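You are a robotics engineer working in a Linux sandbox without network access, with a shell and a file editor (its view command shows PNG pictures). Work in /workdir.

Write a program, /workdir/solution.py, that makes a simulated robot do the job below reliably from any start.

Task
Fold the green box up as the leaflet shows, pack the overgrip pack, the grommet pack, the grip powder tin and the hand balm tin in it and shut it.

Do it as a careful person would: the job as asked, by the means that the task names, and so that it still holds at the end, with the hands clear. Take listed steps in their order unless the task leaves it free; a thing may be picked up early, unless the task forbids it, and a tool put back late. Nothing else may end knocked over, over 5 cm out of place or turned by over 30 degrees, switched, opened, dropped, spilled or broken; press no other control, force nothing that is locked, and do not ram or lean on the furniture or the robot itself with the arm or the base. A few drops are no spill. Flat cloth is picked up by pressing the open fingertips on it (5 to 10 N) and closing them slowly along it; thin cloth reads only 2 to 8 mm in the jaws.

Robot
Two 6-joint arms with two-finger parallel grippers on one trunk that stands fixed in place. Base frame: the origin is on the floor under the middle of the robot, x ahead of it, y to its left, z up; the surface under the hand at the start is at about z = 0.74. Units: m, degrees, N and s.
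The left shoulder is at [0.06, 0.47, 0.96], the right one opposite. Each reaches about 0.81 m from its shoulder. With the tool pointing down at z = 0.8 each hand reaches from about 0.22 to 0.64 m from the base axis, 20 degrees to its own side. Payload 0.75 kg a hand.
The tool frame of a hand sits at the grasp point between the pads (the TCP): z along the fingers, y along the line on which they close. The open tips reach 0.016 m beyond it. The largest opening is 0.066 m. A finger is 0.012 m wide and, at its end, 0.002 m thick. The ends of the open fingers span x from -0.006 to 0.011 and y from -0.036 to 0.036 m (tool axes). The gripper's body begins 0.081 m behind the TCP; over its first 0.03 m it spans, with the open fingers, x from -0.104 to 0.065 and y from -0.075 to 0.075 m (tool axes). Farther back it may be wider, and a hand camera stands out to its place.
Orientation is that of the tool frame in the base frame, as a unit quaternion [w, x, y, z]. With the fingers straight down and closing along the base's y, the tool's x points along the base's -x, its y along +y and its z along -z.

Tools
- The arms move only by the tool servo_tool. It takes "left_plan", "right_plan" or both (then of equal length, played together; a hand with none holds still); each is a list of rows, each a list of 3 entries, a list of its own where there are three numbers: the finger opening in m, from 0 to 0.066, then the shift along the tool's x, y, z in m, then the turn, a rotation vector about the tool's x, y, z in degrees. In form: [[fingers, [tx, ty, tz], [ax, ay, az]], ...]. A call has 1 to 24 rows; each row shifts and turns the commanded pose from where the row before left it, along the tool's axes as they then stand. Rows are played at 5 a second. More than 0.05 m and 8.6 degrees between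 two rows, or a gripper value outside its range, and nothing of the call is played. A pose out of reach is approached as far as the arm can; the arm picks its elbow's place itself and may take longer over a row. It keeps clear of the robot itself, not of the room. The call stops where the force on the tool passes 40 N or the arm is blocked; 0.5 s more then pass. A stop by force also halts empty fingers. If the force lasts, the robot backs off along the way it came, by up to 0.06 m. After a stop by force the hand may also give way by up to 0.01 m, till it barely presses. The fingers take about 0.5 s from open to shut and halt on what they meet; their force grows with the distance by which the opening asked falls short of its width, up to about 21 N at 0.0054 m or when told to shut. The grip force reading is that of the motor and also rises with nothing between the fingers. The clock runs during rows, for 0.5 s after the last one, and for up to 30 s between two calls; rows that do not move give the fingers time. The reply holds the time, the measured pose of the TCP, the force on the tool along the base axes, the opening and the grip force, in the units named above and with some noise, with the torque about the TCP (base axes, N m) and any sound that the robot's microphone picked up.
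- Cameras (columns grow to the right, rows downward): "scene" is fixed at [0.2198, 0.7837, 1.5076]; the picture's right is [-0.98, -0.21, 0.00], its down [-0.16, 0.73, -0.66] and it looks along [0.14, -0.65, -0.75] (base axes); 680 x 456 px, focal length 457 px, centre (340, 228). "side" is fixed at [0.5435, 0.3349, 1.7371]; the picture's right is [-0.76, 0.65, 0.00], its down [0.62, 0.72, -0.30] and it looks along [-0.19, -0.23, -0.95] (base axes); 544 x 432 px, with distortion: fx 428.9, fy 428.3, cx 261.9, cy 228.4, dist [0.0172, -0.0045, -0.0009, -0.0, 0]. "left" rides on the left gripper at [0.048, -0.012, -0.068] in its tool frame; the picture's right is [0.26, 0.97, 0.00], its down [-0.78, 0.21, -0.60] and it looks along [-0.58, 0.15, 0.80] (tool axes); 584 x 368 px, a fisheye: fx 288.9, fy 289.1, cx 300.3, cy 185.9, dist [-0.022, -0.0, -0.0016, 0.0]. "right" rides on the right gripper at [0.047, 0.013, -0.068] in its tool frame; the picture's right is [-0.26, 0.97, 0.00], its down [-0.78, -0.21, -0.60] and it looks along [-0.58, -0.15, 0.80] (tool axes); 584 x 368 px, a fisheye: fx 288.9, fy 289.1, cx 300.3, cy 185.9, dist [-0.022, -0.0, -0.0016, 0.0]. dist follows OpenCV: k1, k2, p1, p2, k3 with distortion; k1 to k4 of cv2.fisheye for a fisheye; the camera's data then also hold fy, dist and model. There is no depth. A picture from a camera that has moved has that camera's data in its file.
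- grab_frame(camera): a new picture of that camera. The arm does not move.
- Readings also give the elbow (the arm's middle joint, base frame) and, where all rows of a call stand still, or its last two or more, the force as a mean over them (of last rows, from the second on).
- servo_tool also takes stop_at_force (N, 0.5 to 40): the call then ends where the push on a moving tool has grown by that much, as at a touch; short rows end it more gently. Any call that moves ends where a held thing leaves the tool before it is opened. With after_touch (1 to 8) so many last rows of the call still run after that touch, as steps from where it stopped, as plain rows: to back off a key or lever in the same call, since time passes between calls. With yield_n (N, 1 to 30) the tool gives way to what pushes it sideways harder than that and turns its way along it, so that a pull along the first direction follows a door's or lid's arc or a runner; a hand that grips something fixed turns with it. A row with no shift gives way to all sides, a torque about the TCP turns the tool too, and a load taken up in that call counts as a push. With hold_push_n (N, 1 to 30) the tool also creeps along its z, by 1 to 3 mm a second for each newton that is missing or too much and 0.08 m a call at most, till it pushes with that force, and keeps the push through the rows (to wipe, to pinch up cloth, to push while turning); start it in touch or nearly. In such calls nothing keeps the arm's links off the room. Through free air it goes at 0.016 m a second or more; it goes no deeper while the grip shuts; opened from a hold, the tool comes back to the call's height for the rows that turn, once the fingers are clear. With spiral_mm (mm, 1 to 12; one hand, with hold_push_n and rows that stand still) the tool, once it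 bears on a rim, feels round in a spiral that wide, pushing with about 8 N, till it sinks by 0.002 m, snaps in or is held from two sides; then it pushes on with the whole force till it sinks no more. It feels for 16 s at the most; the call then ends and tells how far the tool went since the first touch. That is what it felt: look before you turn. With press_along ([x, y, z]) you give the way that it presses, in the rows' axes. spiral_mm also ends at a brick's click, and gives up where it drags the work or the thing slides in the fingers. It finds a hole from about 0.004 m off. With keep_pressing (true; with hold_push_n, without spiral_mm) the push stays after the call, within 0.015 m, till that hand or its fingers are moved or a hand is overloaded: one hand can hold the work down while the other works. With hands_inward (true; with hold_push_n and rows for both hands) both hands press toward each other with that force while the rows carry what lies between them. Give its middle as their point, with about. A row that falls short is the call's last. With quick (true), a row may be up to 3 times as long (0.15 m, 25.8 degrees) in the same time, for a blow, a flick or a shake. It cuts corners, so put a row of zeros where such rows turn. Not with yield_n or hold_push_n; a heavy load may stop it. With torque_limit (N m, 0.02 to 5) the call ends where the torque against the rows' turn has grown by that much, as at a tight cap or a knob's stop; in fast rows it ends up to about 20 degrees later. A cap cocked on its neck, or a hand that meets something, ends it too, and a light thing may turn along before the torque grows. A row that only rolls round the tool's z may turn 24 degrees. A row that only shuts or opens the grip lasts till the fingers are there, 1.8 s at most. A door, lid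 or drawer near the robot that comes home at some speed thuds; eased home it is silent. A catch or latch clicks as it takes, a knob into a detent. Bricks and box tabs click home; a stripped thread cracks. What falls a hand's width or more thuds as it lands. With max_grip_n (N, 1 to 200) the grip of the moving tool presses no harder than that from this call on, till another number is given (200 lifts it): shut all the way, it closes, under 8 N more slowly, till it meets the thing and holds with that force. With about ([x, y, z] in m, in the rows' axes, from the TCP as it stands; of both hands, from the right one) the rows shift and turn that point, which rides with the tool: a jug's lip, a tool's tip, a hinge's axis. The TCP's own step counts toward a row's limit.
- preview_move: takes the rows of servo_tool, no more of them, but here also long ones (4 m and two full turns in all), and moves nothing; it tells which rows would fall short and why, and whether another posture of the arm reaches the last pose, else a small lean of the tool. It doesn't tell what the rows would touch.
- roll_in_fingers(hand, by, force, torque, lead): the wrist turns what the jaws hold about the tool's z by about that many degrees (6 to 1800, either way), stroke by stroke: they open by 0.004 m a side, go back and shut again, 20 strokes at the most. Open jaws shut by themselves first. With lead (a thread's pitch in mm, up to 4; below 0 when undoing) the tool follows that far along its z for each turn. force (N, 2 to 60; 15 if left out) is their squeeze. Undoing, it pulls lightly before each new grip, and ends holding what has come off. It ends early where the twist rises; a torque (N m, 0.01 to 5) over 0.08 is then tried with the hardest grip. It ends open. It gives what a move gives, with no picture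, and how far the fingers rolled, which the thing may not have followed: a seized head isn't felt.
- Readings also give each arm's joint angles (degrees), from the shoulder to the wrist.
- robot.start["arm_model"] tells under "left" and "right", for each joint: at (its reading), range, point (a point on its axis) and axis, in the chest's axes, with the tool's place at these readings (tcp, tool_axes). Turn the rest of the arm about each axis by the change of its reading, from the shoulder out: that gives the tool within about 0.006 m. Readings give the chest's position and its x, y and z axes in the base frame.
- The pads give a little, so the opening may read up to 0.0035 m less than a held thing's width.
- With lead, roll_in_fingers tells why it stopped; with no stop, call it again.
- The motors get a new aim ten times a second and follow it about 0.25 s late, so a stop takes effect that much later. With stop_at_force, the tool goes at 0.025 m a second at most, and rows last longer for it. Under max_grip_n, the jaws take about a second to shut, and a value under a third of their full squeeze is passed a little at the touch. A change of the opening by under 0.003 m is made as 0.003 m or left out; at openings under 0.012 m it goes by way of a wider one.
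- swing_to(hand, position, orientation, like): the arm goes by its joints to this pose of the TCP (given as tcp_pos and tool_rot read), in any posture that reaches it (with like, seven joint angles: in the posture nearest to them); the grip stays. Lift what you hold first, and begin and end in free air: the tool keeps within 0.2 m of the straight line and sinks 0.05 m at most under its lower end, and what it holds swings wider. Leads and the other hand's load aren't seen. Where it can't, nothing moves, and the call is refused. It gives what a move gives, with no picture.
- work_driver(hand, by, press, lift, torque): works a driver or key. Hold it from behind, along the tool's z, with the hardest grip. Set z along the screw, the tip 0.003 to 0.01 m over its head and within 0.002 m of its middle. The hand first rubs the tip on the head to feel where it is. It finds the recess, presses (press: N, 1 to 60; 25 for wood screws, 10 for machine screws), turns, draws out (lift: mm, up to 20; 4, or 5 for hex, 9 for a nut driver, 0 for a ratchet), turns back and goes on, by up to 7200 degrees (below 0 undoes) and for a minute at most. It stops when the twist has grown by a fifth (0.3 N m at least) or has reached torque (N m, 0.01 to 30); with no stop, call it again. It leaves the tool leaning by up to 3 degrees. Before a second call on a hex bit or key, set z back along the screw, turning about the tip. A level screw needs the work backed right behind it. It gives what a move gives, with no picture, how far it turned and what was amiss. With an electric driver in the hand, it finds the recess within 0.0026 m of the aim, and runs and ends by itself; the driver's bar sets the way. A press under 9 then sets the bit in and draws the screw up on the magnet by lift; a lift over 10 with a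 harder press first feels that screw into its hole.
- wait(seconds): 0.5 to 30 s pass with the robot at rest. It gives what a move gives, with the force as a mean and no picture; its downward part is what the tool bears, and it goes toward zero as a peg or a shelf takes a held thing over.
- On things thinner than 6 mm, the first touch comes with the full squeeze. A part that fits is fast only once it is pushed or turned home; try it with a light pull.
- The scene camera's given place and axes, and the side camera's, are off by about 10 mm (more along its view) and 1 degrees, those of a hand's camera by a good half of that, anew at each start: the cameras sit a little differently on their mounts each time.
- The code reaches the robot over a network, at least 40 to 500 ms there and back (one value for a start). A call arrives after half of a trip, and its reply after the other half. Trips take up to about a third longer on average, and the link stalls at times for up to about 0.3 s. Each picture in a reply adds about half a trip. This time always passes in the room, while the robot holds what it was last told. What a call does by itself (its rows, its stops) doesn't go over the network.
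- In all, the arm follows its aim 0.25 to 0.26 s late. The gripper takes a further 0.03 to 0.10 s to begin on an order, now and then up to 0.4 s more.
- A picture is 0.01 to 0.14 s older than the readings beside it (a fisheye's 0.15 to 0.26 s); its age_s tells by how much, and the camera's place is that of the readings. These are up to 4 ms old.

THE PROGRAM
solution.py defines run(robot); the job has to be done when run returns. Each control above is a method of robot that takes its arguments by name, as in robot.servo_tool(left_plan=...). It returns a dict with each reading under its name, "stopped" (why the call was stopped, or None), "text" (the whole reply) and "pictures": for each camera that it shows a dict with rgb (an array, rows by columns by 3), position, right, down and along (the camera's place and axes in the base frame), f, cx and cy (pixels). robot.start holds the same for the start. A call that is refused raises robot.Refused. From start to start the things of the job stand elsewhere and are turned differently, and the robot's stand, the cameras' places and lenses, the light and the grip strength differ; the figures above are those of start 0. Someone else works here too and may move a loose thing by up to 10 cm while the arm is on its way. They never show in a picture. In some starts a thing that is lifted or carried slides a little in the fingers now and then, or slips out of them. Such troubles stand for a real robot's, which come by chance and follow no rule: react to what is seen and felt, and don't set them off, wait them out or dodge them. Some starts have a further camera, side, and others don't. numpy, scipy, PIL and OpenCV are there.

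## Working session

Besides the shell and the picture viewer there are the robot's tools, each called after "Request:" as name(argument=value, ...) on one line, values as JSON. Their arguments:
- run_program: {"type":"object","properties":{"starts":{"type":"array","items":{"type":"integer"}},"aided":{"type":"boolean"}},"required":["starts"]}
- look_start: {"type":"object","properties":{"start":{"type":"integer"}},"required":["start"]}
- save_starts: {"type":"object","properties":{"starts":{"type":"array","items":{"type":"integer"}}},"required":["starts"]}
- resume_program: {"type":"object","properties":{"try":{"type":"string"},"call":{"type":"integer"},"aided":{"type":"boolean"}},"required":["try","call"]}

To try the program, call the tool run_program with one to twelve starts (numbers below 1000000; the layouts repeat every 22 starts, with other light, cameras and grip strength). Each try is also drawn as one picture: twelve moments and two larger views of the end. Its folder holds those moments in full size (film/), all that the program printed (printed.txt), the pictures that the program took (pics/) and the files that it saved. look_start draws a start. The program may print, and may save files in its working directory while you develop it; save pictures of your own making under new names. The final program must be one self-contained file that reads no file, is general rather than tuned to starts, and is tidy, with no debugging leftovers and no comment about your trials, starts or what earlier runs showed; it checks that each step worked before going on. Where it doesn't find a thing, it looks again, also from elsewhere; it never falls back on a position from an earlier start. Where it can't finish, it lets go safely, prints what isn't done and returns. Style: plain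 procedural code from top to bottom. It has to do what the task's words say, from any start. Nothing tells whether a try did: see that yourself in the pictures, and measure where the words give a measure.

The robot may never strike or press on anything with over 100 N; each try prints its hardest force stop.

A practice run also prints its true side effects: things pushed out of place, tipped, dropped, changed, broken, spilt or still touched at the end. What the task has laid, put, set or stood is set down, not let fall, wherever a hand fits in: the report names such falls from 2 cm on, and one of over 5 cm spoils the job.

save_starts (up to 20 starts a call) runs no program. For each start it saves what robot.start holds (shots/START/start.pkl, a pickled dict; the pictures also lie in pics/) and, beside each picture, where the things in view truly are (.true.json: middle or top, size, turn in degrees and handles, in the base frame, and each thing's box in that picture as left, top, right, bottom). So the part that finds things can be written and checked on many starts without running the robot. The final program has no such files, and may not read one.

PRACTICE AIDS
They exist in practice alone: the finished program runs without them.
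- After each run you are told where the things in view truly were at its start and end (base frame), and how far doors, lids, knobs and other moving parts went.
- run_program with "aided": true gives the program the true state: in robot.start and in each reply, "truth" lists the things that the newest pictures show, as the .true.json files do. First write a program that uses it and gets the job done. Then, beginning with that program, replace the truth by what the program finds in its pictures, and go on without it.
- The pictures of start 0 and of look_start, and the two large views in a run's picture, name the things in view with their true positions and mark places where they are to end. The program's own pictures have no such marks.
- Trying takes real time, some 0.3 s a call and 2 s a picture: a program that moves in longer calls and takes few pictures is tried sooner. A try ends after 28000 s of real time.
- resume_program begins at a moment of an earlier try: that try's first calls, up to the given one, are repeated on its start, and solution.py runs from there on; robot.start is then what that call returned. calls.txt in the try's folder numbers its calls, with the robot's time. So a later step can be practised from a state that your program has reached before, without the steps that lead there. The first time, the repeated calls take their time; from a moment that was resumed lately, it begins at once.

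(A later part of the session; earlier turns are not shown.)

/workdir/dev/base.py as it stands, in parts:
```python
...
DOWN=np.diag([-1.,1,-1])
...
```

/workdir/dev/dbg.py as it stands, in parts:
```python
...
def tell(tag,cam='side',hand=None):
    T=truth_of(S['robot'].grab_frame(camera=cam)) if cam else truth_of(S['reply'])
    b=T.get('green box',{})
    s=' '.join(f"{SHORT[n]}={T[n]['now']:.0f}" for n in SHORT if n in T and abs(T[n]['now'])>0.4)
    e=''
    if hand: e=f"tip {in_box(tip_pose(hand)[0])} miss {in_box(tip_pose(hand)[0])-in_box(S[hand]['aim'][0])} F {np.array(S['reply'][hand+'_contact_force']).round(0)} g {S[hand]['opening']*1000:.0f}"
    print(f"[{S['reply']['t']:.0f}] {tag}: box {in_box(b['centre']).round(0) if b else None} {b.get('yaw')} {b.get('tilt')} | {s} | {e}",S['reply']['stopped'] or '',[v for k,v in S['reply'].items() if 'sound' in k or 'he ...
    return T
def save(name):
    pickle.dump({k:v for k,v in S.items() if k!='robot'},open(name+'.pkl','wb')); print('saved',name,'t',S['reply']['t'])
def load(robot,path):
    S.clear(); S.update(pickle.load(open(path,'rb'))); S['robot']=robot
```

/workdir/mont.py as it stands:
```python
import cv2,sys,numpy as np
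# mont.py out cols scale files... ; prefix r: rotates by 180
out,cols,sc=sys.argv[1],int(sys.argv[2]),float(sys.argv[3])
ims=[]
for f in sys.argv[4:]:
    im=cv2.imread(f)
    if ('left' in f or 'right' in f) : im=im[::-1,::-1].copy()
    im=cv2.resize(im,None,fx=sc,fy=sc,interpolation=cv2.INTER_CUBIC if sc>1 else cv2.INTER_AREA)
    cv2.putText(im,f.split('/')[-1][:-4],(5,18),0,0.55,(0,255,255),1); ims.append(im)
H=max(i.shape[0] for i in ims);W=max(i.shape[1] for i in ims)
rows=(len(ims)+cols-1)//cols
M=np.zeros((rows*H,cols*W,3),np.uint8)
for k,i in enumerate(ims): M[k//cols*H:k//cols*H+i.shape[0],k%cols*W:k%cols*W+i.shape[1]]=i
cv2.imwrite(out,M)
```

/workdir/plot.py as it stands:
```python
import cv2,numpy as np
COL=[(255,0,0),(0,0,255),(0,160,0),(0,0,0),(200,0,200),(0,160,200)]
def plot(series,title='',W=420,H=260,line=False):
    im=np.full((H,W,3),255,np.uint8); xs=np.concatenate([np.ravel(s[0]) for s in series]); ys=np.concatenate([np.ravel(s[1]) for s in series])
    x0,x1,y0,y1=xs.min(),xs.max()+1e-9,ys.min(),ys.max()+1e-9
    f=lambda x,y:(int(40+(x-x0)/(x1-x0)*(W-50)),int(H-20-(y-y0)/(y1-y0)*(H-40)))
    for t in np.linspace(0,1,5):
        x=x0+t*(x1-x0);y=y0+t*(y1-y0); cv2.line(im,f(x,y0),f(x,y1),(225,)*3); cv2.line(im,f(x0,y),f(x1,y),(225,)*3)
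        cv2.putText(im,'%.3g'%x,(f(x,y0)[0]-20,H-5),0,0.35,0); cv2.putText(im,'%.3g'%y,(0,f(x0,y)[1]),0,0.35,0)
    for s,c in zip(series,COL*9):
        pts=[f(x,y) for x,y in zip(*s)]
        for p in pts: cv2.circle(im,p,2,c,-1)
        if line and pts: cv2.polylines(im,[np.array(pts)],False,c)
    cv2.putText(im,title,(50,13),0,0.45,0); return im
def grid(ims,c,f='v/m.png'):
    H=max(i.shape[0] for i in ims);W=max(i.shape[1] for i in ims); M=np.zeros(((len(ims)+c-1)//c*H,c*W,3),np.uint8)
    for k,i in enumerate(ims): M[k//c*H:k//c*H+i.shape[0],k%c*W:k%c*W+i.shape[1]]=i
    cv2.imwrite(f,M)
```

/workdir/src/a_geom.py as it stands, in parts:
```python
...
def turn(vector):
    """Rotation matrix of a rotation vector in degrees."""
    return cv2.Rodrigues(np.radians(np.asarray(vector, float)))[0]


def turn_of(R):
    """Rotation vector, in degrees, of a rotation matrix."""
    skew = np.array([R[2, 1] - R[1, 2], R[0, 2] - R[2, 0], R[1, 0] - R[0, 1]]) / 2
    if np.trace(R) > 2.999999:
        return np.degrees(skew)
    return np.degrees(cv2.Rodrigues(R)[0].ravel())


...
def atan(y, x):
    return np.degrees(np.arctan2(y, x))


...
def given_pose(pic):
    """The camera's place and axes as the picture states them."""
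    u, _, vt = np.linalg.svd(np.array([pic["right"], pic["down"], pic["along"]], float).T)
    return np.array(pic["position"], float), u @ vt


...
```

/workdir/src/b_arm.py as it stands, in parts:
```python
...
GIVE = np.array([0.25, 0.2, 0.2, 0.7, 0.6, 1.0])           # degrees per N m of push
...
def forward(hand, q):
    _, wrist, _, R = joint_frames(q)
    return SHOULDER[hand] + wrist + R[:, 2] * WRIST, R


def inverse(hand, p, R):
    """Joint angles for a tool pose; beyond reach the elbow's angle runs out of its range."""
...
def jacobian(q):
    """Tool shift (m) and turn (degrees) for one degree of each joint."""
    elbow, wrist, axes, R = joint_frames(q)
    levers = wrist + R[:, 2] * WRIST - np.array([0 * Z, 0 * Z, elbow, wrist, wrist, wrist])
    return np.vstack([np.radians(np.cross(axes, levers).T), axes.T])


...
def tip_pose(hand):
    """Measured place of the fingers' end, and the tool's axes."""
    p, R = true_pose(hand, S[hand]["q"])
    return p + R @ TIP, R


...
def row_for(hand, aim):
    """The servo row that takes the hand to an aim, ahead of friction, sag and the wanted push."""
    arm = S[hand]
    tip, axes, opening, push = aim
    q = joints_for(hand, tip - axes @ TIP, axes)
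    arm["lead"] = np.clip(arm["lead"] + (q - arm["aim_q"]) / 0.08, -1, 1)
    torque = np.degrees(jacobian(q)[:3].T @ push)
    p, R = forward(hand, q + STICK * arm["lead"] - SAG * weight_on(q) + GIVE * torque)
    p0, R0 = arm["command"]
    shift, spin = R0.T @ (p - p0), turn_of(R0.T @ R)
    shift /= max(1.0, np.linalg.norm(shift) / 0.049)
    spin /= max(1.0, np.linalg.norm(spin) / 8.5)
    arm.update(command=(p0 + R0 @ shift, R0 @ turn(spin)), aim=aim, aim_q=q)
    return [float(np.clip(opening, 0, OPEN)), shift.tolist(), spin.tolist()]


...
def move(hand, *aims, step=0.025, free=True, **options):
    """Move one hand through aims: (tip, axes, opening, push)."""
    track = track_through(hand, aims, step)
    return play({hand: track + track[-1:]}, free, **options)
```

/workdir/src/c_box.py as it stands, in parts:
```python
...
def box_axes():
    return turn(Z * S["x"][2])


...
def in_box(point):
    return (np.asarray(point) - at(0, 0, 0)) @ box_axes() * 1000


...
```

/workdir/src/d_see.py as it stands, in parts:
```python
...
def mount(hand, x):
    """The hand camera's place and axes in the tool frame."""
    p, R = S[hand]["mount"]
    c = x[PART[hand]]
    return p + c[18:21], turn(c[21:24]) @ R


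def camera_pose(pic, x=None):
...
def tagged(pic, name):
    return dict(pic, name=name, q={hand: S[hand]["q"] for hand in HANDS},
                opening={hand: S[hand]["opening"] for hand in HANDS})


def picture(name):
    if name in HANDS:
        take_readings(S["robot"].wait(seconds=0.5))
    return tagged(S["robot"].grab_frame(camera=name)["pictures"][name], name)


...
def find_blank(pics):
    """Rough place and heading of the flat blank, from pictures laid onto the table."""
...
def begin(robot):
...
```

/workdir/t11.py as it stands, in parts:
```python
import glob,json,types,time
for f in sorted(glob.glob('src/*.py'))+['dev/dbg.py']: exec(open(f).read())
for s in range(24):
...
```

```bash
cd /workdir; cat > src/e_util.py <<'E'
# ---------------------------------------------------------------- getting ready

def attitude(heading, pitch=0.0, roll=0.0, twist=0.0):
    """Tool axes: pointing down, then pitched towards a heading and rolled (fingertips to its left)."""
    return turn(Z * heading) @ turn(X * roll) @ turn(-Y * pitch) @ turn(Z * twist) @ DOWN


def bearing(hand, point):
    return atan(*(point - SHOULDER[hand])[1::-1])


E
cat > dev/x1.py <<'E'
def setup(robot):
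    begin(robot)
    pics=[tagged(p,n) for n,p in robot.start['pictures'].items()]
    print([fit(p,finger_edges,(40,25,12,6,3,3)) for p in pics if p['name'] in HANDS])
    S['x'][:3]=find_blank(pics)[1]
    print([fit(p,box_edges,(25,15,8,4,3)) for p in pics])
    for h,o,sg in(('left','right',1),('right','left',-1)):
        move(o,([0.3,-sg*0.42,1.0],attitude(sg*15)),step=0.04)
        for (x,y,z),pitch,roll,tw in(((0,110,110),-5,0,-70),((-30,100,80),25,10,-30),((-30,80,90),0,0,70),((-20,120,80),35,-10,50),((0,100,70),5,0,0)):
            p=at(x,sg*y,z); R=attitude(bearing(h,p),pitch+5*(sg<0),sg*roll,sg*tw)
            move(h,(p,R)); pic=picture(h); n=fit(pic,finger_edges,(4,3)),fit(pic,box_edges,(25,12,6,3,3))
            print(h,n,'miss',1000*(forward(h,S[h]['q'])[0]-forward(h,S[h]['aim_q'])[0]))
    print(S['x'][:3]*[1000,1000,1])
def run(robot):
    setup(robot)
    yaw=S['x'][2]
    RR=attitude(yaw+90,35); RL=attitude(yaw-90,25,-12)
    move('right',(at(0,-55,40),RR)); tell('r',None,'right')
    move('left',(at(113,40,80),RL)); tell('l','scene','left')
    save('s1')
    for z in(12,8,6,4,2,0,-2):
        move('right',(at(0,-55,z),),step=0.005,free=z>7); tell(f'z{z}',None,'right')
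    p=tip_pose('right')[0]; move('right',(p,None,None,-10*Z),free=False); tell('press',None,'right')
    s=np.sign(RL[:,1]@box_axes()[:,0]); off=RL[:,1]*s*0.033
    for z in(12,6,3,1,-1,-3):
        move('left',(at(146,40,z)-off,),step=0.005,free=z>5); tell(f'z{z} {in_box(tip_pose("left")[0]+off)}',None,'left')
    robot.grab_frame(camera='left')
    for x,z in((141,-1),(137,-1),(136,2),(136,6),(135,12),(132,20),(129,27)):
        move('left',(at(x,40,z)-off,),step=0.003,free=False); tell(f'{x,z} {in_box(tip_pose("left")[0]+off)}','left','left')
    robot.grab_frame(camera='right');robot.grab_frame(camera='scene')
    move('left',(at(150,40,27)-off,),step=0.005); tell('released','left','left')
E
./mk dev/x1.py; cat > last <<'E'
#!/bin/bash
d=$(ls -d /workdir/runs/* | tail -1); echo $d
E
chmod +x last
```

```text
(no output)
```

Request:
run_program(starts=[1], aided=true)

```text
start 1: the program ran to its end; ended at 92 s after 68 calls; force stops 0; side effects: none; picture: runs/006_start1/film.png
truly, at the start (base frame, m): green box middle [0.375, 0.03, 0.741], turned 4.0 degrees; overgrip pack middle [0.418, -0.375, 0.758], turned 148.0 degrees; green box inside top [0.374, 0.032, 0.743], turned 4.0 degrees; grommet pack middle [0.35, -0.332, 0.758], turned 148.0 degrees; grip powder tin middle [0.475, -0.287, 0.758], turned 148.0 degrees; hand balm tin middle [0.407, -0.244, 0.758], turned 148.0 degrees; green box left side middle [0.262, 0.022, 0.741], turned to -0.0 degrees (shut 90.0, open 0.0); green box front wall middle [0.382, -0.073, 0.741], turned to -0.0 degrees (shut 90.0, open 0.0); green box back wall middle [0.367, 0.133, 0.741], turned to -0.0 degrees (shut 90.0, open 0.0); goods board middle [0.415, -0.308, 0.746], turned 148.0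 degrees; green box wall top middle [0.384, -0.103, 0.741], turned to -0.0 degrees (shut 90.0, open 0.0); green box left front ear middle [0.269, -0.08, 0.741], turned to -0.0 degrees (shut 90.0, open 0.0); green box right side middle [0.487, 0.038, 0.741], turned to -0.0 degrees (shut 90.0, open 0.0); green box left back ear middle [0.255, 0.125, 0.741], turned to 0.0 degrees (shut 90.0, open 0.0); green box inner wall middle [0.386, -0.132, 0.741], turned to -0.0 degrees (shut 90.0, open 0.0); green box right front ear middle [0.494, -0.064, 0.741], turned to -0.0 degrees (shut 90.0, open 0.0)
truly, at the end (base frame, m): green box middle [0.369, 0.032, 0.742], turned 4.0 degrees; overgrip pack middle [0.418, -0.375, 0.758], turned 148.0 degrees; green box inside top [0.369, 0.033, 0.743], turned 4.0 degrees; grommet pack middle [0.35, -0.332, 0.758], turned 148.0 degrees; grip powder tin middle [0.475, -0.287, 0.758], turned 148.0 degrees; hand balm tin middle [0.407, -0.244, 0.758], turned 148.0 degrees; green box front wall middle [0.376, -0.071, 0.742], turned to 0.0 degrees (shut 90.0, open 0.0); green box right side middle [0.482, 0.039, 0.742], turned to -0.0 degrees (shut 90.0, open 0.0); green box wall top middle [0.378, -0.101, 0.742], turned to -0.0 degrees (shut 90.0, open 0.0); green box right back ear middle [0.475, 0.142, 0.742], turned to 0.0 degrees (shut 90.0, open 0.0); green box inner wall middle [0.38, -0.131, 0.742], turned to -0.0 degrees (shut 90.0, open 0.0); green box right front ear middle [0.489, -0.063, 0.742], turned to 0.0 degrees (shut 90.0, open 0.0); green box left front ear middle [0.263, -0.078, 0.742], turned to 0.0 degrees (shut 90.0, open 0.0); green box left side middle [0.256, 0.024, 0.742], turned to 0.0 degrees (shut 90.0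, open 0.0); green box back wall middle [0.362, 0.135, 0.742], turned to -0.0 degrees (shut 90.0, open 0.0); green box right lid wing middle [0.457, 0.243, 0.742], turned to 0.0 degrees (shut 90.0, open 0.0)
truly, parts that move: green box left side turns from 90 (shut) to 0 (open) degrees: -0 at the start, -0 to -0 on the way, 0 at the end; green box front wall turns from 90 (shut) to 0 (open) degrees: -0 at the start, -0 to -0 on the way, 0 at the end; green box back wall turns from 90 (shut) to 0 (open) degrees: -0 at the start, -0 to -0 on the way, -0 at the end; green box wall top turns from 90 (shut) to 0 (open) degrees: -0 at the start, -0 to -0 on the way, -0 at the end; green box left front ear turns from 90 (shut) to 0 (open) degrees: -0 at the start, -0 to -0 on the way, 0 at the end; green box right side turns from 90 (shut) to 0 (open) degrees: -0 at the start, -0 to -0 on the way, -0 at the end; green box left back ear turns from 90 (shut) to 0 (open) degrees: 0 at the start, 0 to 0 on the way, 0 at the end; green box inner wall turns from 90 (shut) to 0 (open) degrees: -0 at the start, -0 to -0 on the way, -0 at the end
] F [-8. -7.  7.] g 66  
[62] z6: box [-2.  2.  1.] 4.0 0 |  | tip [  1.7 -55.2   6.9] miss [ 1.7 -0.2  0.9] F [-8. -9.  8.] g 66  
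[63] z4: box [-2.  2.  2.] 4.0 0 |  | tip [  1.9 -54.9   6.8] miss [1.9 0.1 2.8] F [ -9. -10.   9.] g 66  
[64] z2: box [-2.  3.  2.] 4.0 0 |  | tip [  2.4 -54.1   6.8] miss [2.4 0.9 4.8] F [-8. -9.  9.] g 66  
[65] z0: box [-1.  4.  1.] 4.0 0 |  | tip [  3.3 -53.4   6.9] miss [3.3 1.6 6.9] F [-8. -9. 13.] g 66  
[66] z-2: box [-1.  4.  1.] 4.0 0 |  | tip [  3.7 -53.    6.8] miss [3.7 2.  8.8] F [-10. -12.  14.] g 66  
[68] press: box [-1.  3.  1.] 4.0 0 |  | tip [  3.6 -54.2   6.9] miss [-0.1 -1.2  0.2] F [-4. -2.  0.] g 66  
[71] z12 [145.4  38.7  13.5]: box [-1.  3.  2.] 4.0 0 |  | tip [113.1  38.7  20.4] miss [-0.6 -1.3  1.5] F [-15.  10.   5.] g 66  
[72] z6 [147.2  36.6   8.9]: box [-1.  3.  2.] 4.0 0 |  | tip [114.9  36.6  15.7] miss [ 1.2 -3.4  2.9] F [-6.  5.  4.] g 66  
[74] z3 [148.8  35.5   9. ]: box [-1.  3.  2.] 4.0 0 |  | tip [116.5  35.5  15.9] miss [ 2.8 -4.5  6. ] F [ 4. -2.  4.] g 66  
[75] z1 [148.6  35.9   6.1]: box [-1.  3.  2.] 4.0 0 |  | tip [116.3  35.9  12.9] miss [ 2.6 -4.1  5.1] F [-6.  4.  5.] g 66  
[76] z-1 [149.   35.7   5.5]: box [-1.  3.  2.] 4.0 0 |  | tip [116.7  35.7  12.3] miss [ 3.  -4.3  6.5] F [-2.  2.  5.] g 66  
[77] z-3 [148.9  35.9   3.9]: box [-1.  3.  2.] 4.0 0 |  | tip [116.6  35.9  10.8] miss [ 2.9 -4.1  6.9] F [-18.  11.   8.] g 66  
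[78] (141, -1) [144.1  38.9   4.1]: box [-1.  3.  2.] 4.0 0 |  | tip [111.8  38.9  11. ] miss [ 3.1 -1.1  5.1] F [ 22. -13.  -5.] g 66  
[80] (137, -1) [141.   39.5   3.8]: box [-2.  3.  2.] 4.0 0 |  | tip [108.7  39.5  10.7] miss [ 4.  -0.5  4.8] F [ 21. -13.  -5.] g 66  
[82] (136, 2) [137.5  40.1   4. ]: box [-6.  4.  2.] 4.0 0 |  | tip [105.2  40.1  10.9] miss [1.5 0.1 2. ] F [ 19. -14.  -7.] g 66  
[83] (136, 6) [135.3  41.2   4.6]: box [-8.  5.  2.] 4.0 0 |  | tip [103.   41.2  11.4] miss [-0.7  1.2 -1.4] F [12. -8. -8.] g 66  
[85] (135, 12) [135.5  40.7  11.2]: box [-8.  5.  2.] 4.0 0 |  | tip [103.2  40.7  18.1] miss [ 0.5  0.7 -0.8] F [ 16. -10.  -8.] g 66  
[87] (132, 20) [132.5  39.5  20.2]: box [-8.  5.  2.] 4.0 0 |  | tip [100.2  39.5  27.1] miss [ 0.5 -0.5  0.2] F [ 19. -13.  -7.] g 66  
[89] (129, 27) [129.3  39.7  27. ]: box [-8.  5.  2.] 4.0 0 |  | tip [97.  39.7 33.9] miss [ 0.3 -0.3  0. ] F [ 18. -12.  -8.] g 66  
[92] released: box [-8.  5.  2.] 4.0 0 |  | tip [117.8  39.   36.3] miss [ 0.1 -1.   2.5] F [-21.  13.   3.] g 66
```

```bash
cd /workdir; d=$(./last); echo $d; head -c -1400 $d/printed.txt; python3 mont.py v/m.png 3 1 $(ls $d/pics/*.png | tail -6)
```

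```text
/workdir/runs/006_start1
[(76, 76), (75, 76)]
[(335, 337), (78, 78), (218, 218), (231, 231)]
left ((70, 73), (192, 192)) miss [ 1.4 -2.1  1.6]
left ((76, 76), (165, 165)) miss [ 0.2 -1.4  2.1]
left ((76, 76), (173, 173)) miss [ 1.7 -1.3  0.6]
left ((75, 76), (131, 131)) miss [ 1.1 -0.9  2.2]
left ((75, 75), (163, 163)) miss [ 0.6 -0.3  0.2]
right ((68, 69), (218, 219)) miss [-0.4 -2.8 -0.8]
right ((72, 73), (200, 200)) miss [-0.5 -1.5 -1.2]
right ((72, 72), (110, 110)) miss [ 1.  -1.4 -0.3]
right ((74, 75), (151, 151)) miss [-0.2 -1.7 -1.1]
right ((74, 75), (132, 132)) miss [ 0.6 -0.1  0.8]
[377.5  27.8   3.8]
[53] r: box [-2.  2.  1.] 4.0 0 |  | tip [  0.1 -54.4  39.4] miss [ 0.1  0.6 -0.6] F [-9. -7.  5.] g 66  
[58] l: box [-2.  2.  1.] 4.0 0 |  | tip [114.2  38.8  81.1] miss [ 1.2 -1.2  1.1] F [-20.  13.   1.] g 66  
saved s1 t 57.6
[60] z12: box [-2.  2.  1.] 4.0 0 |  | tip [  1.5 -55.5  11.7] miss [ 1.5 -0.5 -0.3] F [-8. -8.  6.] g 66  
[61] z8: box [-2.  2.  1.] 4.0 0 |  | tip [  1.6 -55.5   8.3] miss [ 1.6 -0.5  0.3] F [-8. -7.  7.] g 66  
[62] z6: box [-2.  2.  1.] 4.0 0 |  | tip [  1.7 -55.2   6.9] miss [ 1.7 -0.2  0.9] F [-8. -9.  8.] g 66  
[63] z4: box [-2.  2.  2.] 4.0 0 |  | tip [  1.9 -54.9   6.8] miss [1.9 0.1 2.8] F [ -9. -10.   9.] g 66  
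[64] z2: box [-2.  3.  2.] 4.0 0 |  | tip [  2.4 -54.1   6.8] miss [2.4 0.9 4.8] F [-8. -9.  9.] g 66  
[65] z0: box [-1.  4.  1.] 4.0 0 |  | tip [  3.3 -53.4   6.9] miss [3.3 1.6 6.9] F [-8. -9. 13.] g 66  
[66] z-2: box [-1.  4.  1.] 4.0 0 |  | tip [  3.7 -53.    6.8] miss [3.7 2.  8.8] F [-10. -12.  14.] g 66  
[68] press: box [-1.  3.  1.] 4.0 0 |  | tip [  3.6 -54.2   6.9] miss [-0.1 -1.2  0.2] F [-4. -2.  0.] g 66  
[71] z12 [145.4  38.7  13.5]: box [-1.  3.  2.] 4.0 0 |  | tip [113.1  38.7  20.4] miss [-0.6 -1.3  1.5] F [-15.  10.   5.] g 66  
[72] z6 [147.2  36.6   8.9]: box [-1.  3.  2.] 4.0 0 |  | tip [114.9  36.6  15.7] miss [ 1.2 -3.4  2.9] F [-6.  5.  4.] g 66  
[74] z3 [148.8  35.5   9. ]: box [-1.  3.  2.] 4.0 0 |  | tip [116.5  35.5  15.9] miss [ 2.8 -4.5  6. ] F [ 4. -2.  4.] g 66  
[75] z1 [148.6  35.9   6.1]: box [-1.  3.  2.] 4.0
```

View /workdir/v/m.png

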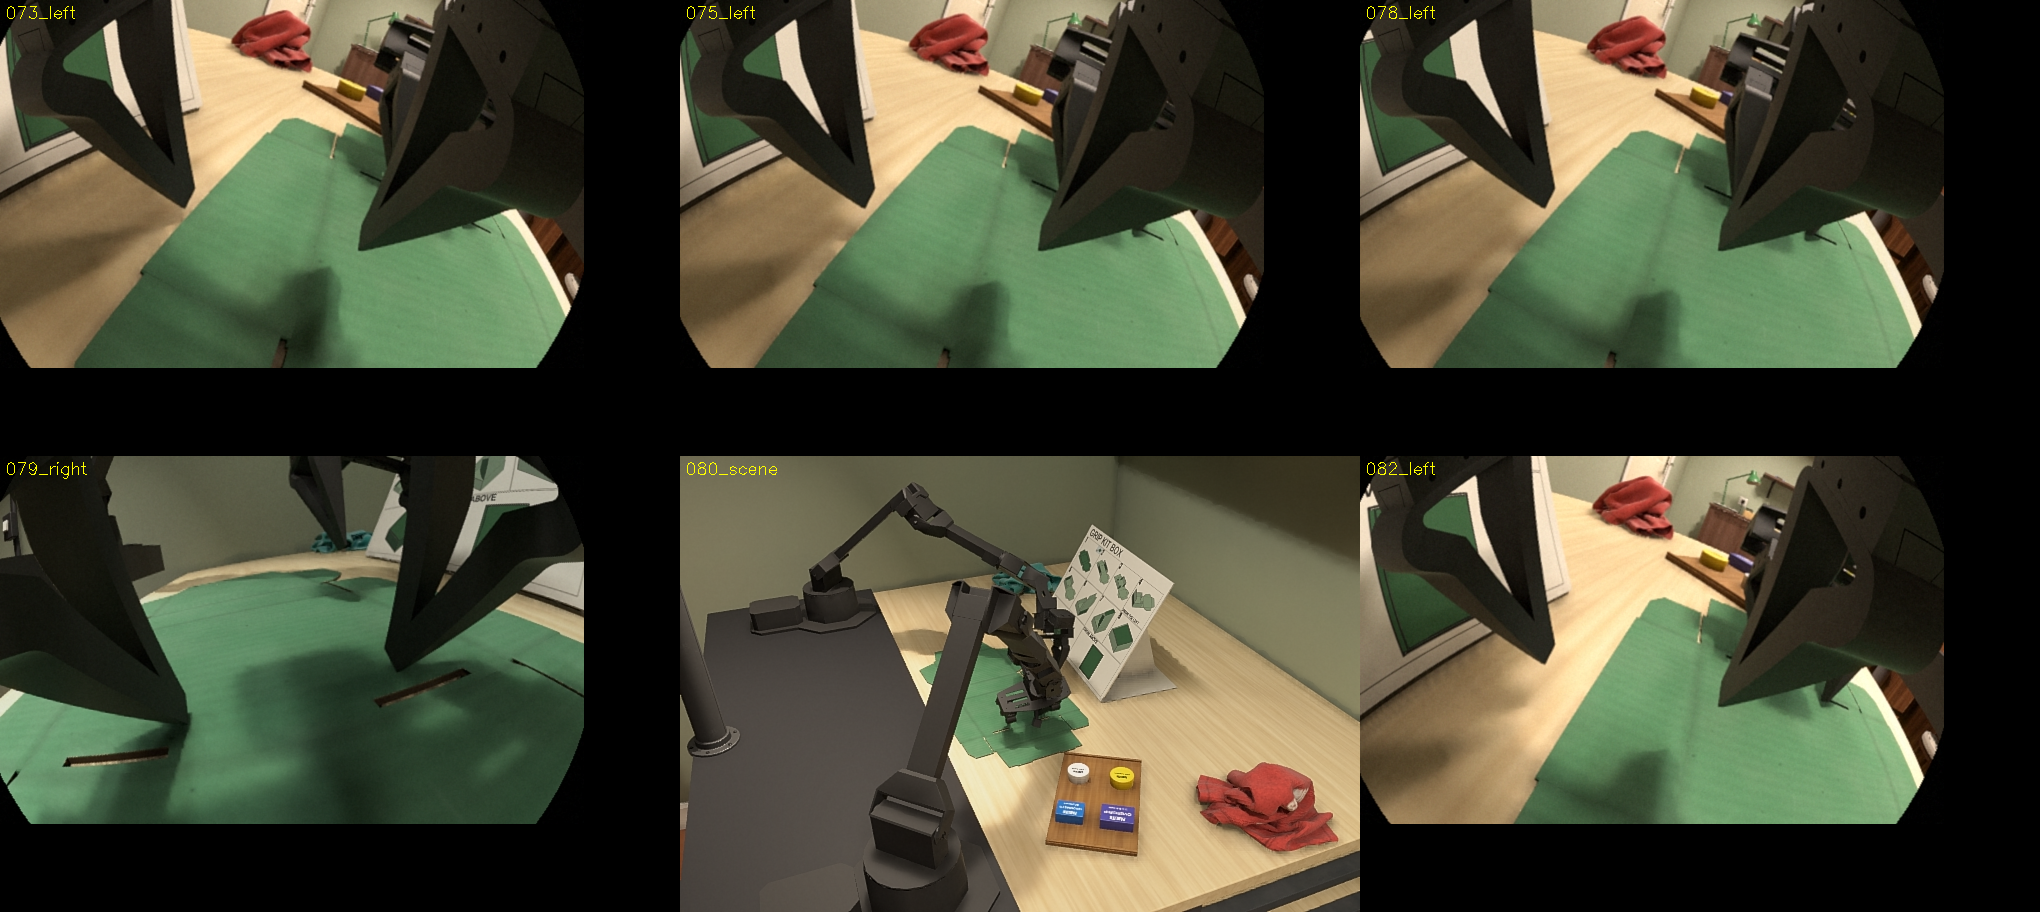

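```bash
cd /workdir; grep -n "57.6\|57.7\|57.8" runs/006_start1/calls.txt; python3 - <<'E'
s=open('src/b_arm.py').read()
s=s.replace('''    arm["lead"] = np.clip(arm["lead"] + (q - arm["aim_q"]) / 0.08, -1, 1)
    torque = np.degrees(jacobian(q)[:3].T @ push)
''','''    torque = np.degrees(jacobian(q)[:3].T @ push)
    growth = np.degrees(jacobian(q)[:3].T @ (push - arm["aim"][3]))
    arm["lead"] = np.clip(arm["lead"] + (q - arm["aim_q"] + GIVE * growth) / 0.08, -1, 1)
''')
open('src/b_arm.py','w').write(s)
s=open('dev/dbg.py').read()
s=s.replace('''g {S[hand]['opening']*1000:.0f}"''','''g {S[hand]['opening']*1000:.0f}"+(f" q {S[hand]['q'].round(0)} dq {S[hand]['q']-S[hand]['aim_q']} lead {S[hand]['lead']}" if VERB else '')''')+'''
VERB=False
def quiet(f):
    def g(robot):
        try: f(robot)
        except Exception:
            import traceback; print(traceback.format_exc()[-700:])
        print(' '*2000+'.')
    return g
'''
open('dev/dbg.py','w').write(s)
E
cat > mk <<'E'
#!/bin/bash
cat src/*.py dev/dbg.py $@ > solution.py; echo "run=quiet(run)" >> solution.py
E
cat > out <<'E'
#!/bin/bash
d=$(./last); echo $d $(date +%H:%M); sed 's/  */ /g' $d/printed.txt
E
chmod +x out
cat > dev/x2.py <<'E'
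def run(robot):
    global VERB
    load(robot,'/workdir/runs/006_start1/s1.pkl')
    yaw=S['x'][2]
    RR=attitude(yaw+90,35); RL=attitude(yaw-90,25,-12)
    move('right',(at(0,-55,8),),(at(0,-55,6.5),None,None,-12*Z),step=0.005,free=False); tell('press',None,'right')
    s=np.sign(RL[:,1]@box_axes()[:,0]); off=RL[:,1]*s*0.033
    VERB=True
    for z in(30,27,24,21,18,15,12,9,6,3,1):
        move('left',(at(146,40,z)-off,),step=0.005,free=False); tell(f'z{z}',None,'left')
    VERB=False
    for x,z in((141,0),(137,0),(135,2),(134,6),(133,12),(130,20),(127,27)):
        move('left',(at(x,40,z)-off,),step=0.003,free=False); tell(f'{x,z} {in_box(tip_pose("left")[0]+off)}','left','left')
    move('left',(at(150,40,27)-off,),step=0.005); tell('released','left','left')
E
./mk dev/x2.py
```

```text
34:34 57.6 s servo_tool
35:35 57.8 s grab_frame
57:57 83.4 s servo_tool
```

Request:
resume_program(try="006_start1", call=35, aided=true)

```text
start 1: the program ran to its end; ended at 88 s after 28 calls; force stops 0; side effects: kit box is still touched; picture: runs/007_start1/film.png
truly, at the start (base frame, m): green box middle [0.375, 0.03, 0.741], turned 4.0 degrees; overgrip pack middle [0.418, -0.375, 0.758], turned 148.0 degrees; green box inside top [0.374, 0.032, 0.743], turned 4.0 degrees; grommet pack middle [0.35, -0.332, 0.758], turned 148.0 degrees; grip powder tin middle [0.475, -0.287, 0.758], turned 148.0 degrees; hand balm tin middle [0.407, -0.244, 0.758], turned 148.0 degrees; green box left side middle [0.262, 0.022, 0.741], turned to -0.0 degrees (shut 90.0, open 0.0); green box front wall middle [0.382, -0.073, 0.741], turned to -0.0 degrees (shut 90.0, open 0.0); green box back wall middle [0.367, 0.133, 0.741], turned to -0.0 degrees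 (shut 90.0, open 0.0); goods board middle [0.415, -0.308, 0.746], turned 148.0 degrees; green box wall top middle [0.384, -0.103, 0.741], turned to -0.0 degrees (shut 90.0, open 0.0); green box left front ear middle [0.269, -0.08, 0.741], turned to -0.0 degrees (shut 90.0, open 0.0); green box right side middle [0.487, 0.038, 0.741], turned to -0.0 degrees (shut 90.0, open 0.0); green box left back ear middle [0.255, 0.125, 0.741], turned to 0.0 degrees (shut 90.0, open 0.0); green box inner wall middle [0.386, -0.132, 0.741], turned to -0.0 degrees (shut 90.0, open 0.0); green box right front ear middle [0.494, -0.064, 0.741], turned to -0.0 degrees (shut 90.0, open 0.0)
truly, at the end (base frame, m): green box middle [0.373, 0.03, 0.741], turned 5.0 degrees; overgrip pack middle [0.418, -0.375, 0.758], turned 148.0 degrees; green box inside top [0.373, 0.032, 0.743], turned 5.0 degrees; grommet pack middle [0.35, -0.332, 0.758], turned 148.0 degrees; grip powder tin middle [0.475, -0.287, 0.758], turned 148.0 degrees; hand balm tin middle [0.407, -0.244, 0.758], turned 148.0 degrees; green box front wall middle [0.381, -0.073, 0.741], turned to 0.0 degrees (shut 90.0, open 0.0); green box right side middle [0.486, 0.039, 0.742], turned to 0.2 degrees (shut 90.0, open 0.0); green box wall top middle [0.384, -0.103, 0.742], turned to -0.0 degrees (shut 90.0, open 0.0); green box right back ear middle [0.477, 0.141, 0.742], turned to -0.0 degrees (shut 90.0, open 0.0); green box inner wall middle [0.386, -0.132, 0.742], turned to -0.0 degrees (shut 90.0, open 0.0); green box right front ear middle [0.494, -0.063, 0.742], turned to 0.0 degrees (shut 90.0, open 0.0); green box left front ear middle [0.269, -0.081, 0.742], turned to 0.0 degrees (shut 90.0, open 0.0); green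 box left side middle [0.26, 0.021, 0.741], turned to 0.0 degrees (shut 90.0, open 0.0); green box back wall middle [0.365, 0.133, 0.741], turned to -0.0 degrees (shut 90.0, open 0.0); green box right lid wing middle [0.458, 0.242, 0.742], turned to 0.0 degrees (shut 90.0, open 0.0)
truly, parts that move: green box left side turns from 90 (shut) to 0 (open) degrees: -0 at the start, -0 to -0 on the way, 0 at the end; green box front wall turns from 90 (shut) to 0 (open) degrees: -0 at the start, -0 to -0 on the way, 0 at the end; green box back wall turns from 90 (shut) to 0 (open) degrees: -0 at the start, -0 to -0 on the way, -0 at the end; green box wall top turns from 90 (shut) to 0 (open) degrees: -0 at the start, -0 to -0 on the way, -0 at the end; green box left front ear turns from 90 (shut) to 0 (open) degrees: -0 at the start, -0 to -0 on the way, 0 at the end; green box right side turns from 90 (shut) to 0 (open) degrees: -0 at the start, -0 to 7.2 on the way, 0.2 at the end; green box left back ear turns from 90 (shut) to 0 (open) degrees: 0 at the start, 0 to 0 on the way, 0 at the end; green box inner wall turns from 90 (shut) to 0 (open) degrees: -0 at the start, -0 to -0 on the way, -0 at the end
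1.   11.3]: box [-4.  3.  1.] 5.0 0 | RS=7 | tip [105.1  41.   18.2] miss [ 4.3  1.  -0.7] F [ 22. -12. -10.] g 66  
[84] (130, 20) [131.   39.7  20.2]: box [-4.  3.  1.] 5.0 0 |  | tip [98.7 39.7 27.1] miss [ 1.  -0.3  0.2] F [ 19. -12.  -8.] g 66  
[85] (127, 27) [128.7  40.4  27.8]: box [-4.  3.  1.] 5.0 0 |  | tip [96.5 40.4 34.7] miss [1.7 0.4 0.8] F [ 19. -12.  -8.] g 66  
[88] released: box [-4.  3.  1.] 5.0 0 |  | tip [118.6  39.   37.4] miss [ 0.8 -1.   3.5] F [-21.  14.   4.] g 66  
                                                                                                                                                                                                                                                                                                                                                                                                                                                                                                                                                                                                                                                                                                                                                                                                                                                                                                                                                                                                                                                                                                                                                                                                                                                                                                                                                                                                                                                                                                                                                                                                                                                                                                                                                                                                                                                                                                                                                                              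                                                                                                  .
```

```bash
cd /workdir; ./out
```

```text
/workdir/runs/007_start1 13:41
[60] press: box [-2. 2. 1.] 4.0 0 | | tip [ 1. -56.6 6.3] miss [ 1. -1.6 -0.2] F [ 9. 6. 16.] g 66 
[63] z30: box [-2. 2. 1.] 4.0 0 | | tip [112.1 39.4 37.1] miss [-1.6 -0.6 0.3] F [-8. 6. 4.] g 66 q [-34. 54. 59. -28. 65. 61.] dq [-0.1 0.1 -0.2 0. 0.4 -0.4] lead [-0.5 1. 1. -1. -1. 1. ] 
[64] z27: box [-2. 2. 1.] 4.0 0 | | tip [112.4 39.6 33.8] miss [-1.4 -0.4 -0.1] F [-6. 4. 3.] g 66 q [-34. 55. 59. -28. 65. 61.] dq [-0.1 0.1 -0.2 0.1 0.4 -0.4] lead [-0.5 1. 1. -1. -1. 1. ] 
[65] z24: box [-2. 2. 1.] 4.0 0 | | tip [112.6 39.5 30.7] miss [-1.1 -0.5 -0.2] F [-6. 4. 5.] g 66 q [-34. 55. 59. -29. 64. 61.] dq [-0.1 0.1 -0.3 0.1 0.3 -0.5] lead [-0.5 1. 1. -1. -1. 1. ] 
[66] z21: box [-2. 2. 1.] 4.0 0 | | tip [112.6 39.6 28.4] miss [-1.1 -0.4 0.6] F [-5. 3. 4.] g 66 q [-34. 55. 59. -29. 64. 62.] dq [-0.1 0.1 -0.2 0.1 0.4 -0.4] lead [-0.5 1. 1. -1. -1. 1. ] 
[68] z18: box [-2. 2. 1.] 4.0 0 | | tip [112.5 39.3 25.2] miss [-1.2 -0.7 0.4] F [-4. 3. 4.] g 66 q [-34. 56. 59. -29. 64. 62.] dq [-0.1 0.1 -0.2 0.1 0.4 -0.4] lead [-0.5 1. 1. -1. -1. 1. ] 
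[69] z15: box [-2. 2. 1.] 4.0 0 | | tip [111.8 40.2 21.1] miss [-1.9 0.2 -0.8] F [-15. 10. 4.] g 66 q [-34. 56. 59. -29. 64. 62.] dq [-0.1 0.2 -0.3 0.1 0.6 -0.5] lead [-0.5 1. 0.8 -1. -1. 1. ] 
[70] z12: box [-2. 2. 1.] 4.0 0 | | tip [112.7 39.9 18.8] miss [-1. -0.1 -0. ] F [-12. 8. 5.] g 66 q [-34. 56. 59. -29. 63. 62.] dq [-0.1 0.1 -0.3 0.2 0.4 -0.5] lead [-0.5 1. 0.6 -1. -1. 1. ] 
[71] z9: box [-2. 2. 1.] 4.0 0 | | tip [112.1 40.3 14.5] miss [-1.7 0.3 -1.3] F [-18. 13. 6.] g 66 q [-34. 57. 58. -29. 63. 62.] dq [-0.1 0.3 -0.4 0.3 0.7 -0.6] lead [-0.5 1. 0.3 -1. -1. 1. ] 
[72] z6: box [-3. 2. 1.] 4.0 0 | | tip [114.3 37.5 15.3] miss [ 0.5 -2.5 2.4] F [-9. 5. 4.] g 66 q [-34. 57. 58. -29. 63. 63.] dq [-0.1 0. -0.4 -0.3 0.1 0.2] lead [-0.5 1. -0.1 -1. -1. 1. ] 
[73] z3: box [-3. 2. 1.] 4.0 0 | | tip [114. 37.3 12.4] miss [ 0.3 -2.7 2.5] F [-19. 13. 4.] g 66 q [-34. 57. 58. -29. 63. 63.] dq [-0.1 0.1 -0.7 -0.2 0.4 0. ] lead [-0.5 1. -0.7 -1. -1. 1. ] 
[74] z1: box [-3. 2. 1.] 4.0 0 | | tip [115.1 36.8 11.6] miss [ 1.4 -3.2 3.7] F [-20. 13. 5.] g 66 q [-34. 58. 58. -29. 63. 63.] dq [-0.1 0.2 -1. -0.1 0.6 -0.1] lead [-0.5 1. -1. -1. -1. 1. ] 
[75] (141, 0) [143.6 38.6 4.2]: box [-3. 2. 1.] 4.0 0 | | tip [111.3 38.6 11. ] miss [ 2.6 -1.4 4.2] F [ 22. -14. -6.] g 66 
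[77] (137, 0) [140. 38.4 4.1]: box [-3. 2. 1.] 4.0 0 | | tip [107.8 38.4 11. ] miss [ 3. -1.6 4.1] F [ 19. -13. -7.] g 66 
[78] (135, 2) [139.5 39.3 5.6]: box [-3. 2. 1.] 4.0 0 | RS=2 | tip [107.2 39.3 12.4] miss [ 4.5 -0.7 3.6] F [ 23. -14. -8.] g 66 
[80] (134, 6) [138. 40.6 8.1]: box [-4. 3. 1.] 5.0 0 | RS=4 | tip [105.7 40.6 14.9] miss [4. 0.6 2.1] F [ 24. -13. -9.] g 66 
[82] (133, 12) [137.3 41. 11.3]: box [-4. 3. 1.] 5.0 0 | RS=7 | tip [105.1 41. 18.2] miss [ 4.3 1. -0.7] F [ 22. -12. -10.] g 66 
[84] (130, 20) [131. 39.7 20.2]: box [-4. 3. 1.] 5.0 0 | | tip [98.7 39.7 27.1] miss [ 1. -0.3 0.2] F [ 19. -12. -8.] g 66 
[85] (127, 27) [128.7 40.4 27.8]: box [-4. 3. 1.] 5.0 0 | | tip [96.5 40.4 34.7] miss [1.7 0.4 0.8] F [ 19. -12. -8.] g 66 
[88] released: box [-4. 3. 1.] 5.0 0 | | tip [118.6 39. 37.4] miss [ 0.8 -1. 3.5] F [-21. 14. 4.] g 66 
 .
```

```bash
cd /workdir; sed -i "s/print(' '\*2000+'.')/print('='*1600)/" dev/dbg.py; sed -i "s#sed 's/  \*/ /g'#sed 's/  */ /g;s/====*//'#" out; cat > off.py <<'E'
import glob,json,types,time
for f in sorted(glob.glob('/workdir/src/*.py'))+['/workdir/dev/dbg.py']: exec(compile(open(f).read(),f,'exec'))
from plot import *
def readpic(f):
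    p=json.load(open(f[:-4]+'.json')); p['rgb']=cv2.imread(f)[...,::-1].copy(); h=p['name']=f[:-4].split('_')[-1]
    if h in HANDS:
        cp,cR=given_pose(p); mp,mR=S[h]['mount']; R=cR@mR.T; S[h]['q']=inverse(h,cp-R@mp,R)
    return tagged(p,h)
E
cat > t12.py <<'E'
exec(open('off.py').read())
for f in sorted(glob.glob('runs/006_start1/pics/*_left.png'))[6:]+sorted(glob.glob('runs/007_start1/pics/*_left.png')):
    load(None,'runs/006_start1/s1.pkl'); p=readpic(f); JITTER[:]=[0.01]*3+[2]*3
    a=camera_pose(p,S['x']*(np.arange(83)<77)); n=fit(p,box_edges,(40,25,12,6,3,3)); b=camera_pose(p); mp,mR=mount('left',S['x'])
    tip=lambda c:in_box(c[0]+c[1]@mR.T@(TIP+[0,0.033,0]-mp))
    print(f[-30:],n,tip(a),tip(b),turn_of(b[1]@a[1].T),np.sqrt(np.diag(S['P'])[77:80])*1000)
fs=sorted(glob.glob('runs/007_start1/pics/*_left.png'))[-8:-2]
grid([cv2.resize(cv2.imread(f)[::-1,::-1][130:300,100:300],None,fx=2.5,fy=2.5,interpolation=cv2.INTER_CUBIC) for f in fs],3)
E
python3 t12.py
```

```text
s/006_start1/pics/062_left.png (120, 120) [150.1  36.1   4.1] [147.   34.8   3.4] [-0.1  0.3  0.1] [0.8 2.  1.3]
s/006_start1/pics/064_left.png (119, 119) [145.2  39.3   3.9] [142.5  38.    3.3] [-0.2  0.3  0.1] [0.9 2.1 1.3]
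s/006_start1/pics/066_left.png (118, 118) [142.1  40.1   3.9] [140.1  38.1   3.3] [-0.1  0.3  0.1] [0.9 1.2 1.2]
s/006_start1/pics/068_left.png (116, 116) [138.5  40.3   4.1] [140.1  38.4   3.4] [0.  0.2 0.1] [0.9 1.2 1.2]
s/006_start1/pics/071_left.png (117, 117) [136.4  41.8   4.1] [140.1  39.3   3.9] [-0.1  0.3  0.2] [0.8 1.2 1.2]
s/006_start1/pics/073_left.png (123, 123) [136.4  41.4  11.3] [140.5  39.5  11. ] [-0.1  0.2  0.2] [0.8 1.9 1.2]
s/006_start1/pics/075_left.png (127, 127) [133.4  40.3  19.8] [137.5  38.4  19.7] [-0.1  0.2  0.2] [0.8 1.8 1.1]
s/006_start1/pics/078_left.png (126, 127) [130.   40.1  26.6] [134.3  38.9  26.2] [-0.1  0.3  0.2] [0.8 1.7 1.1]
s/006_start1/pics/082_left.png (124, 124) [151.5  39.3  29.3] [155.2  38.2  29. ] [-0.1  0.2  0.2] [0.7 1.9 1.2]
s/007_start1/pics/062_left.png (120, 120) [144.7  39.    3.8] [143.5  38.3   3.3] [-0.1  0.3  0.1] [0.8 2.  1.2]
s/007_start1/pics/064_left.png (116, 117) [141.1  38.8   3.9] [140.1  38.4   3.3] [-0.2  0.3  0.1] [0.9 1.2 1.2]
s/007_start1/pics/066_left.png (119, 119) [140.5  40.1   5.3] [139.7  38.8   3.8] [-0.2  0.5 -0.1] [0.9 1.2 1.2]
s/007_start1/pics/069_left.png (111, 119) [139.1  41.5   8. ] [139.5  38.8   4.6] [-0.3  0.9 -0.6] [0.9 1.4 1.3]
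s/007_start1/pics/071_left.png (105, 121) [138.5  41.7  10.9] [139.3  39.    5.4] [-0.4  1.3 -0.7] [0.9 1.5 1.3]
s/007_start1/pics/073_left.png (125, 125) [131.8  40.1  19.7] [132.6  38.2  19.3] [-0.2  0.3 -0.6] [0.8 1.9 1.1]
s/007_start1/pics/076_left.png (129, 130) [129.7  40.7  27.4] [130.4  39.6  27.2] [-0.2  0.3 -0.6] [0.8 1.8 1. ]
s/007_start1/pics/078_left.png (124, 124) [152.1  39.7  30.2] [152.8  38.1  29.6] [-0.1  0.3 -0.6] [0.7 1.9 1.2]
```

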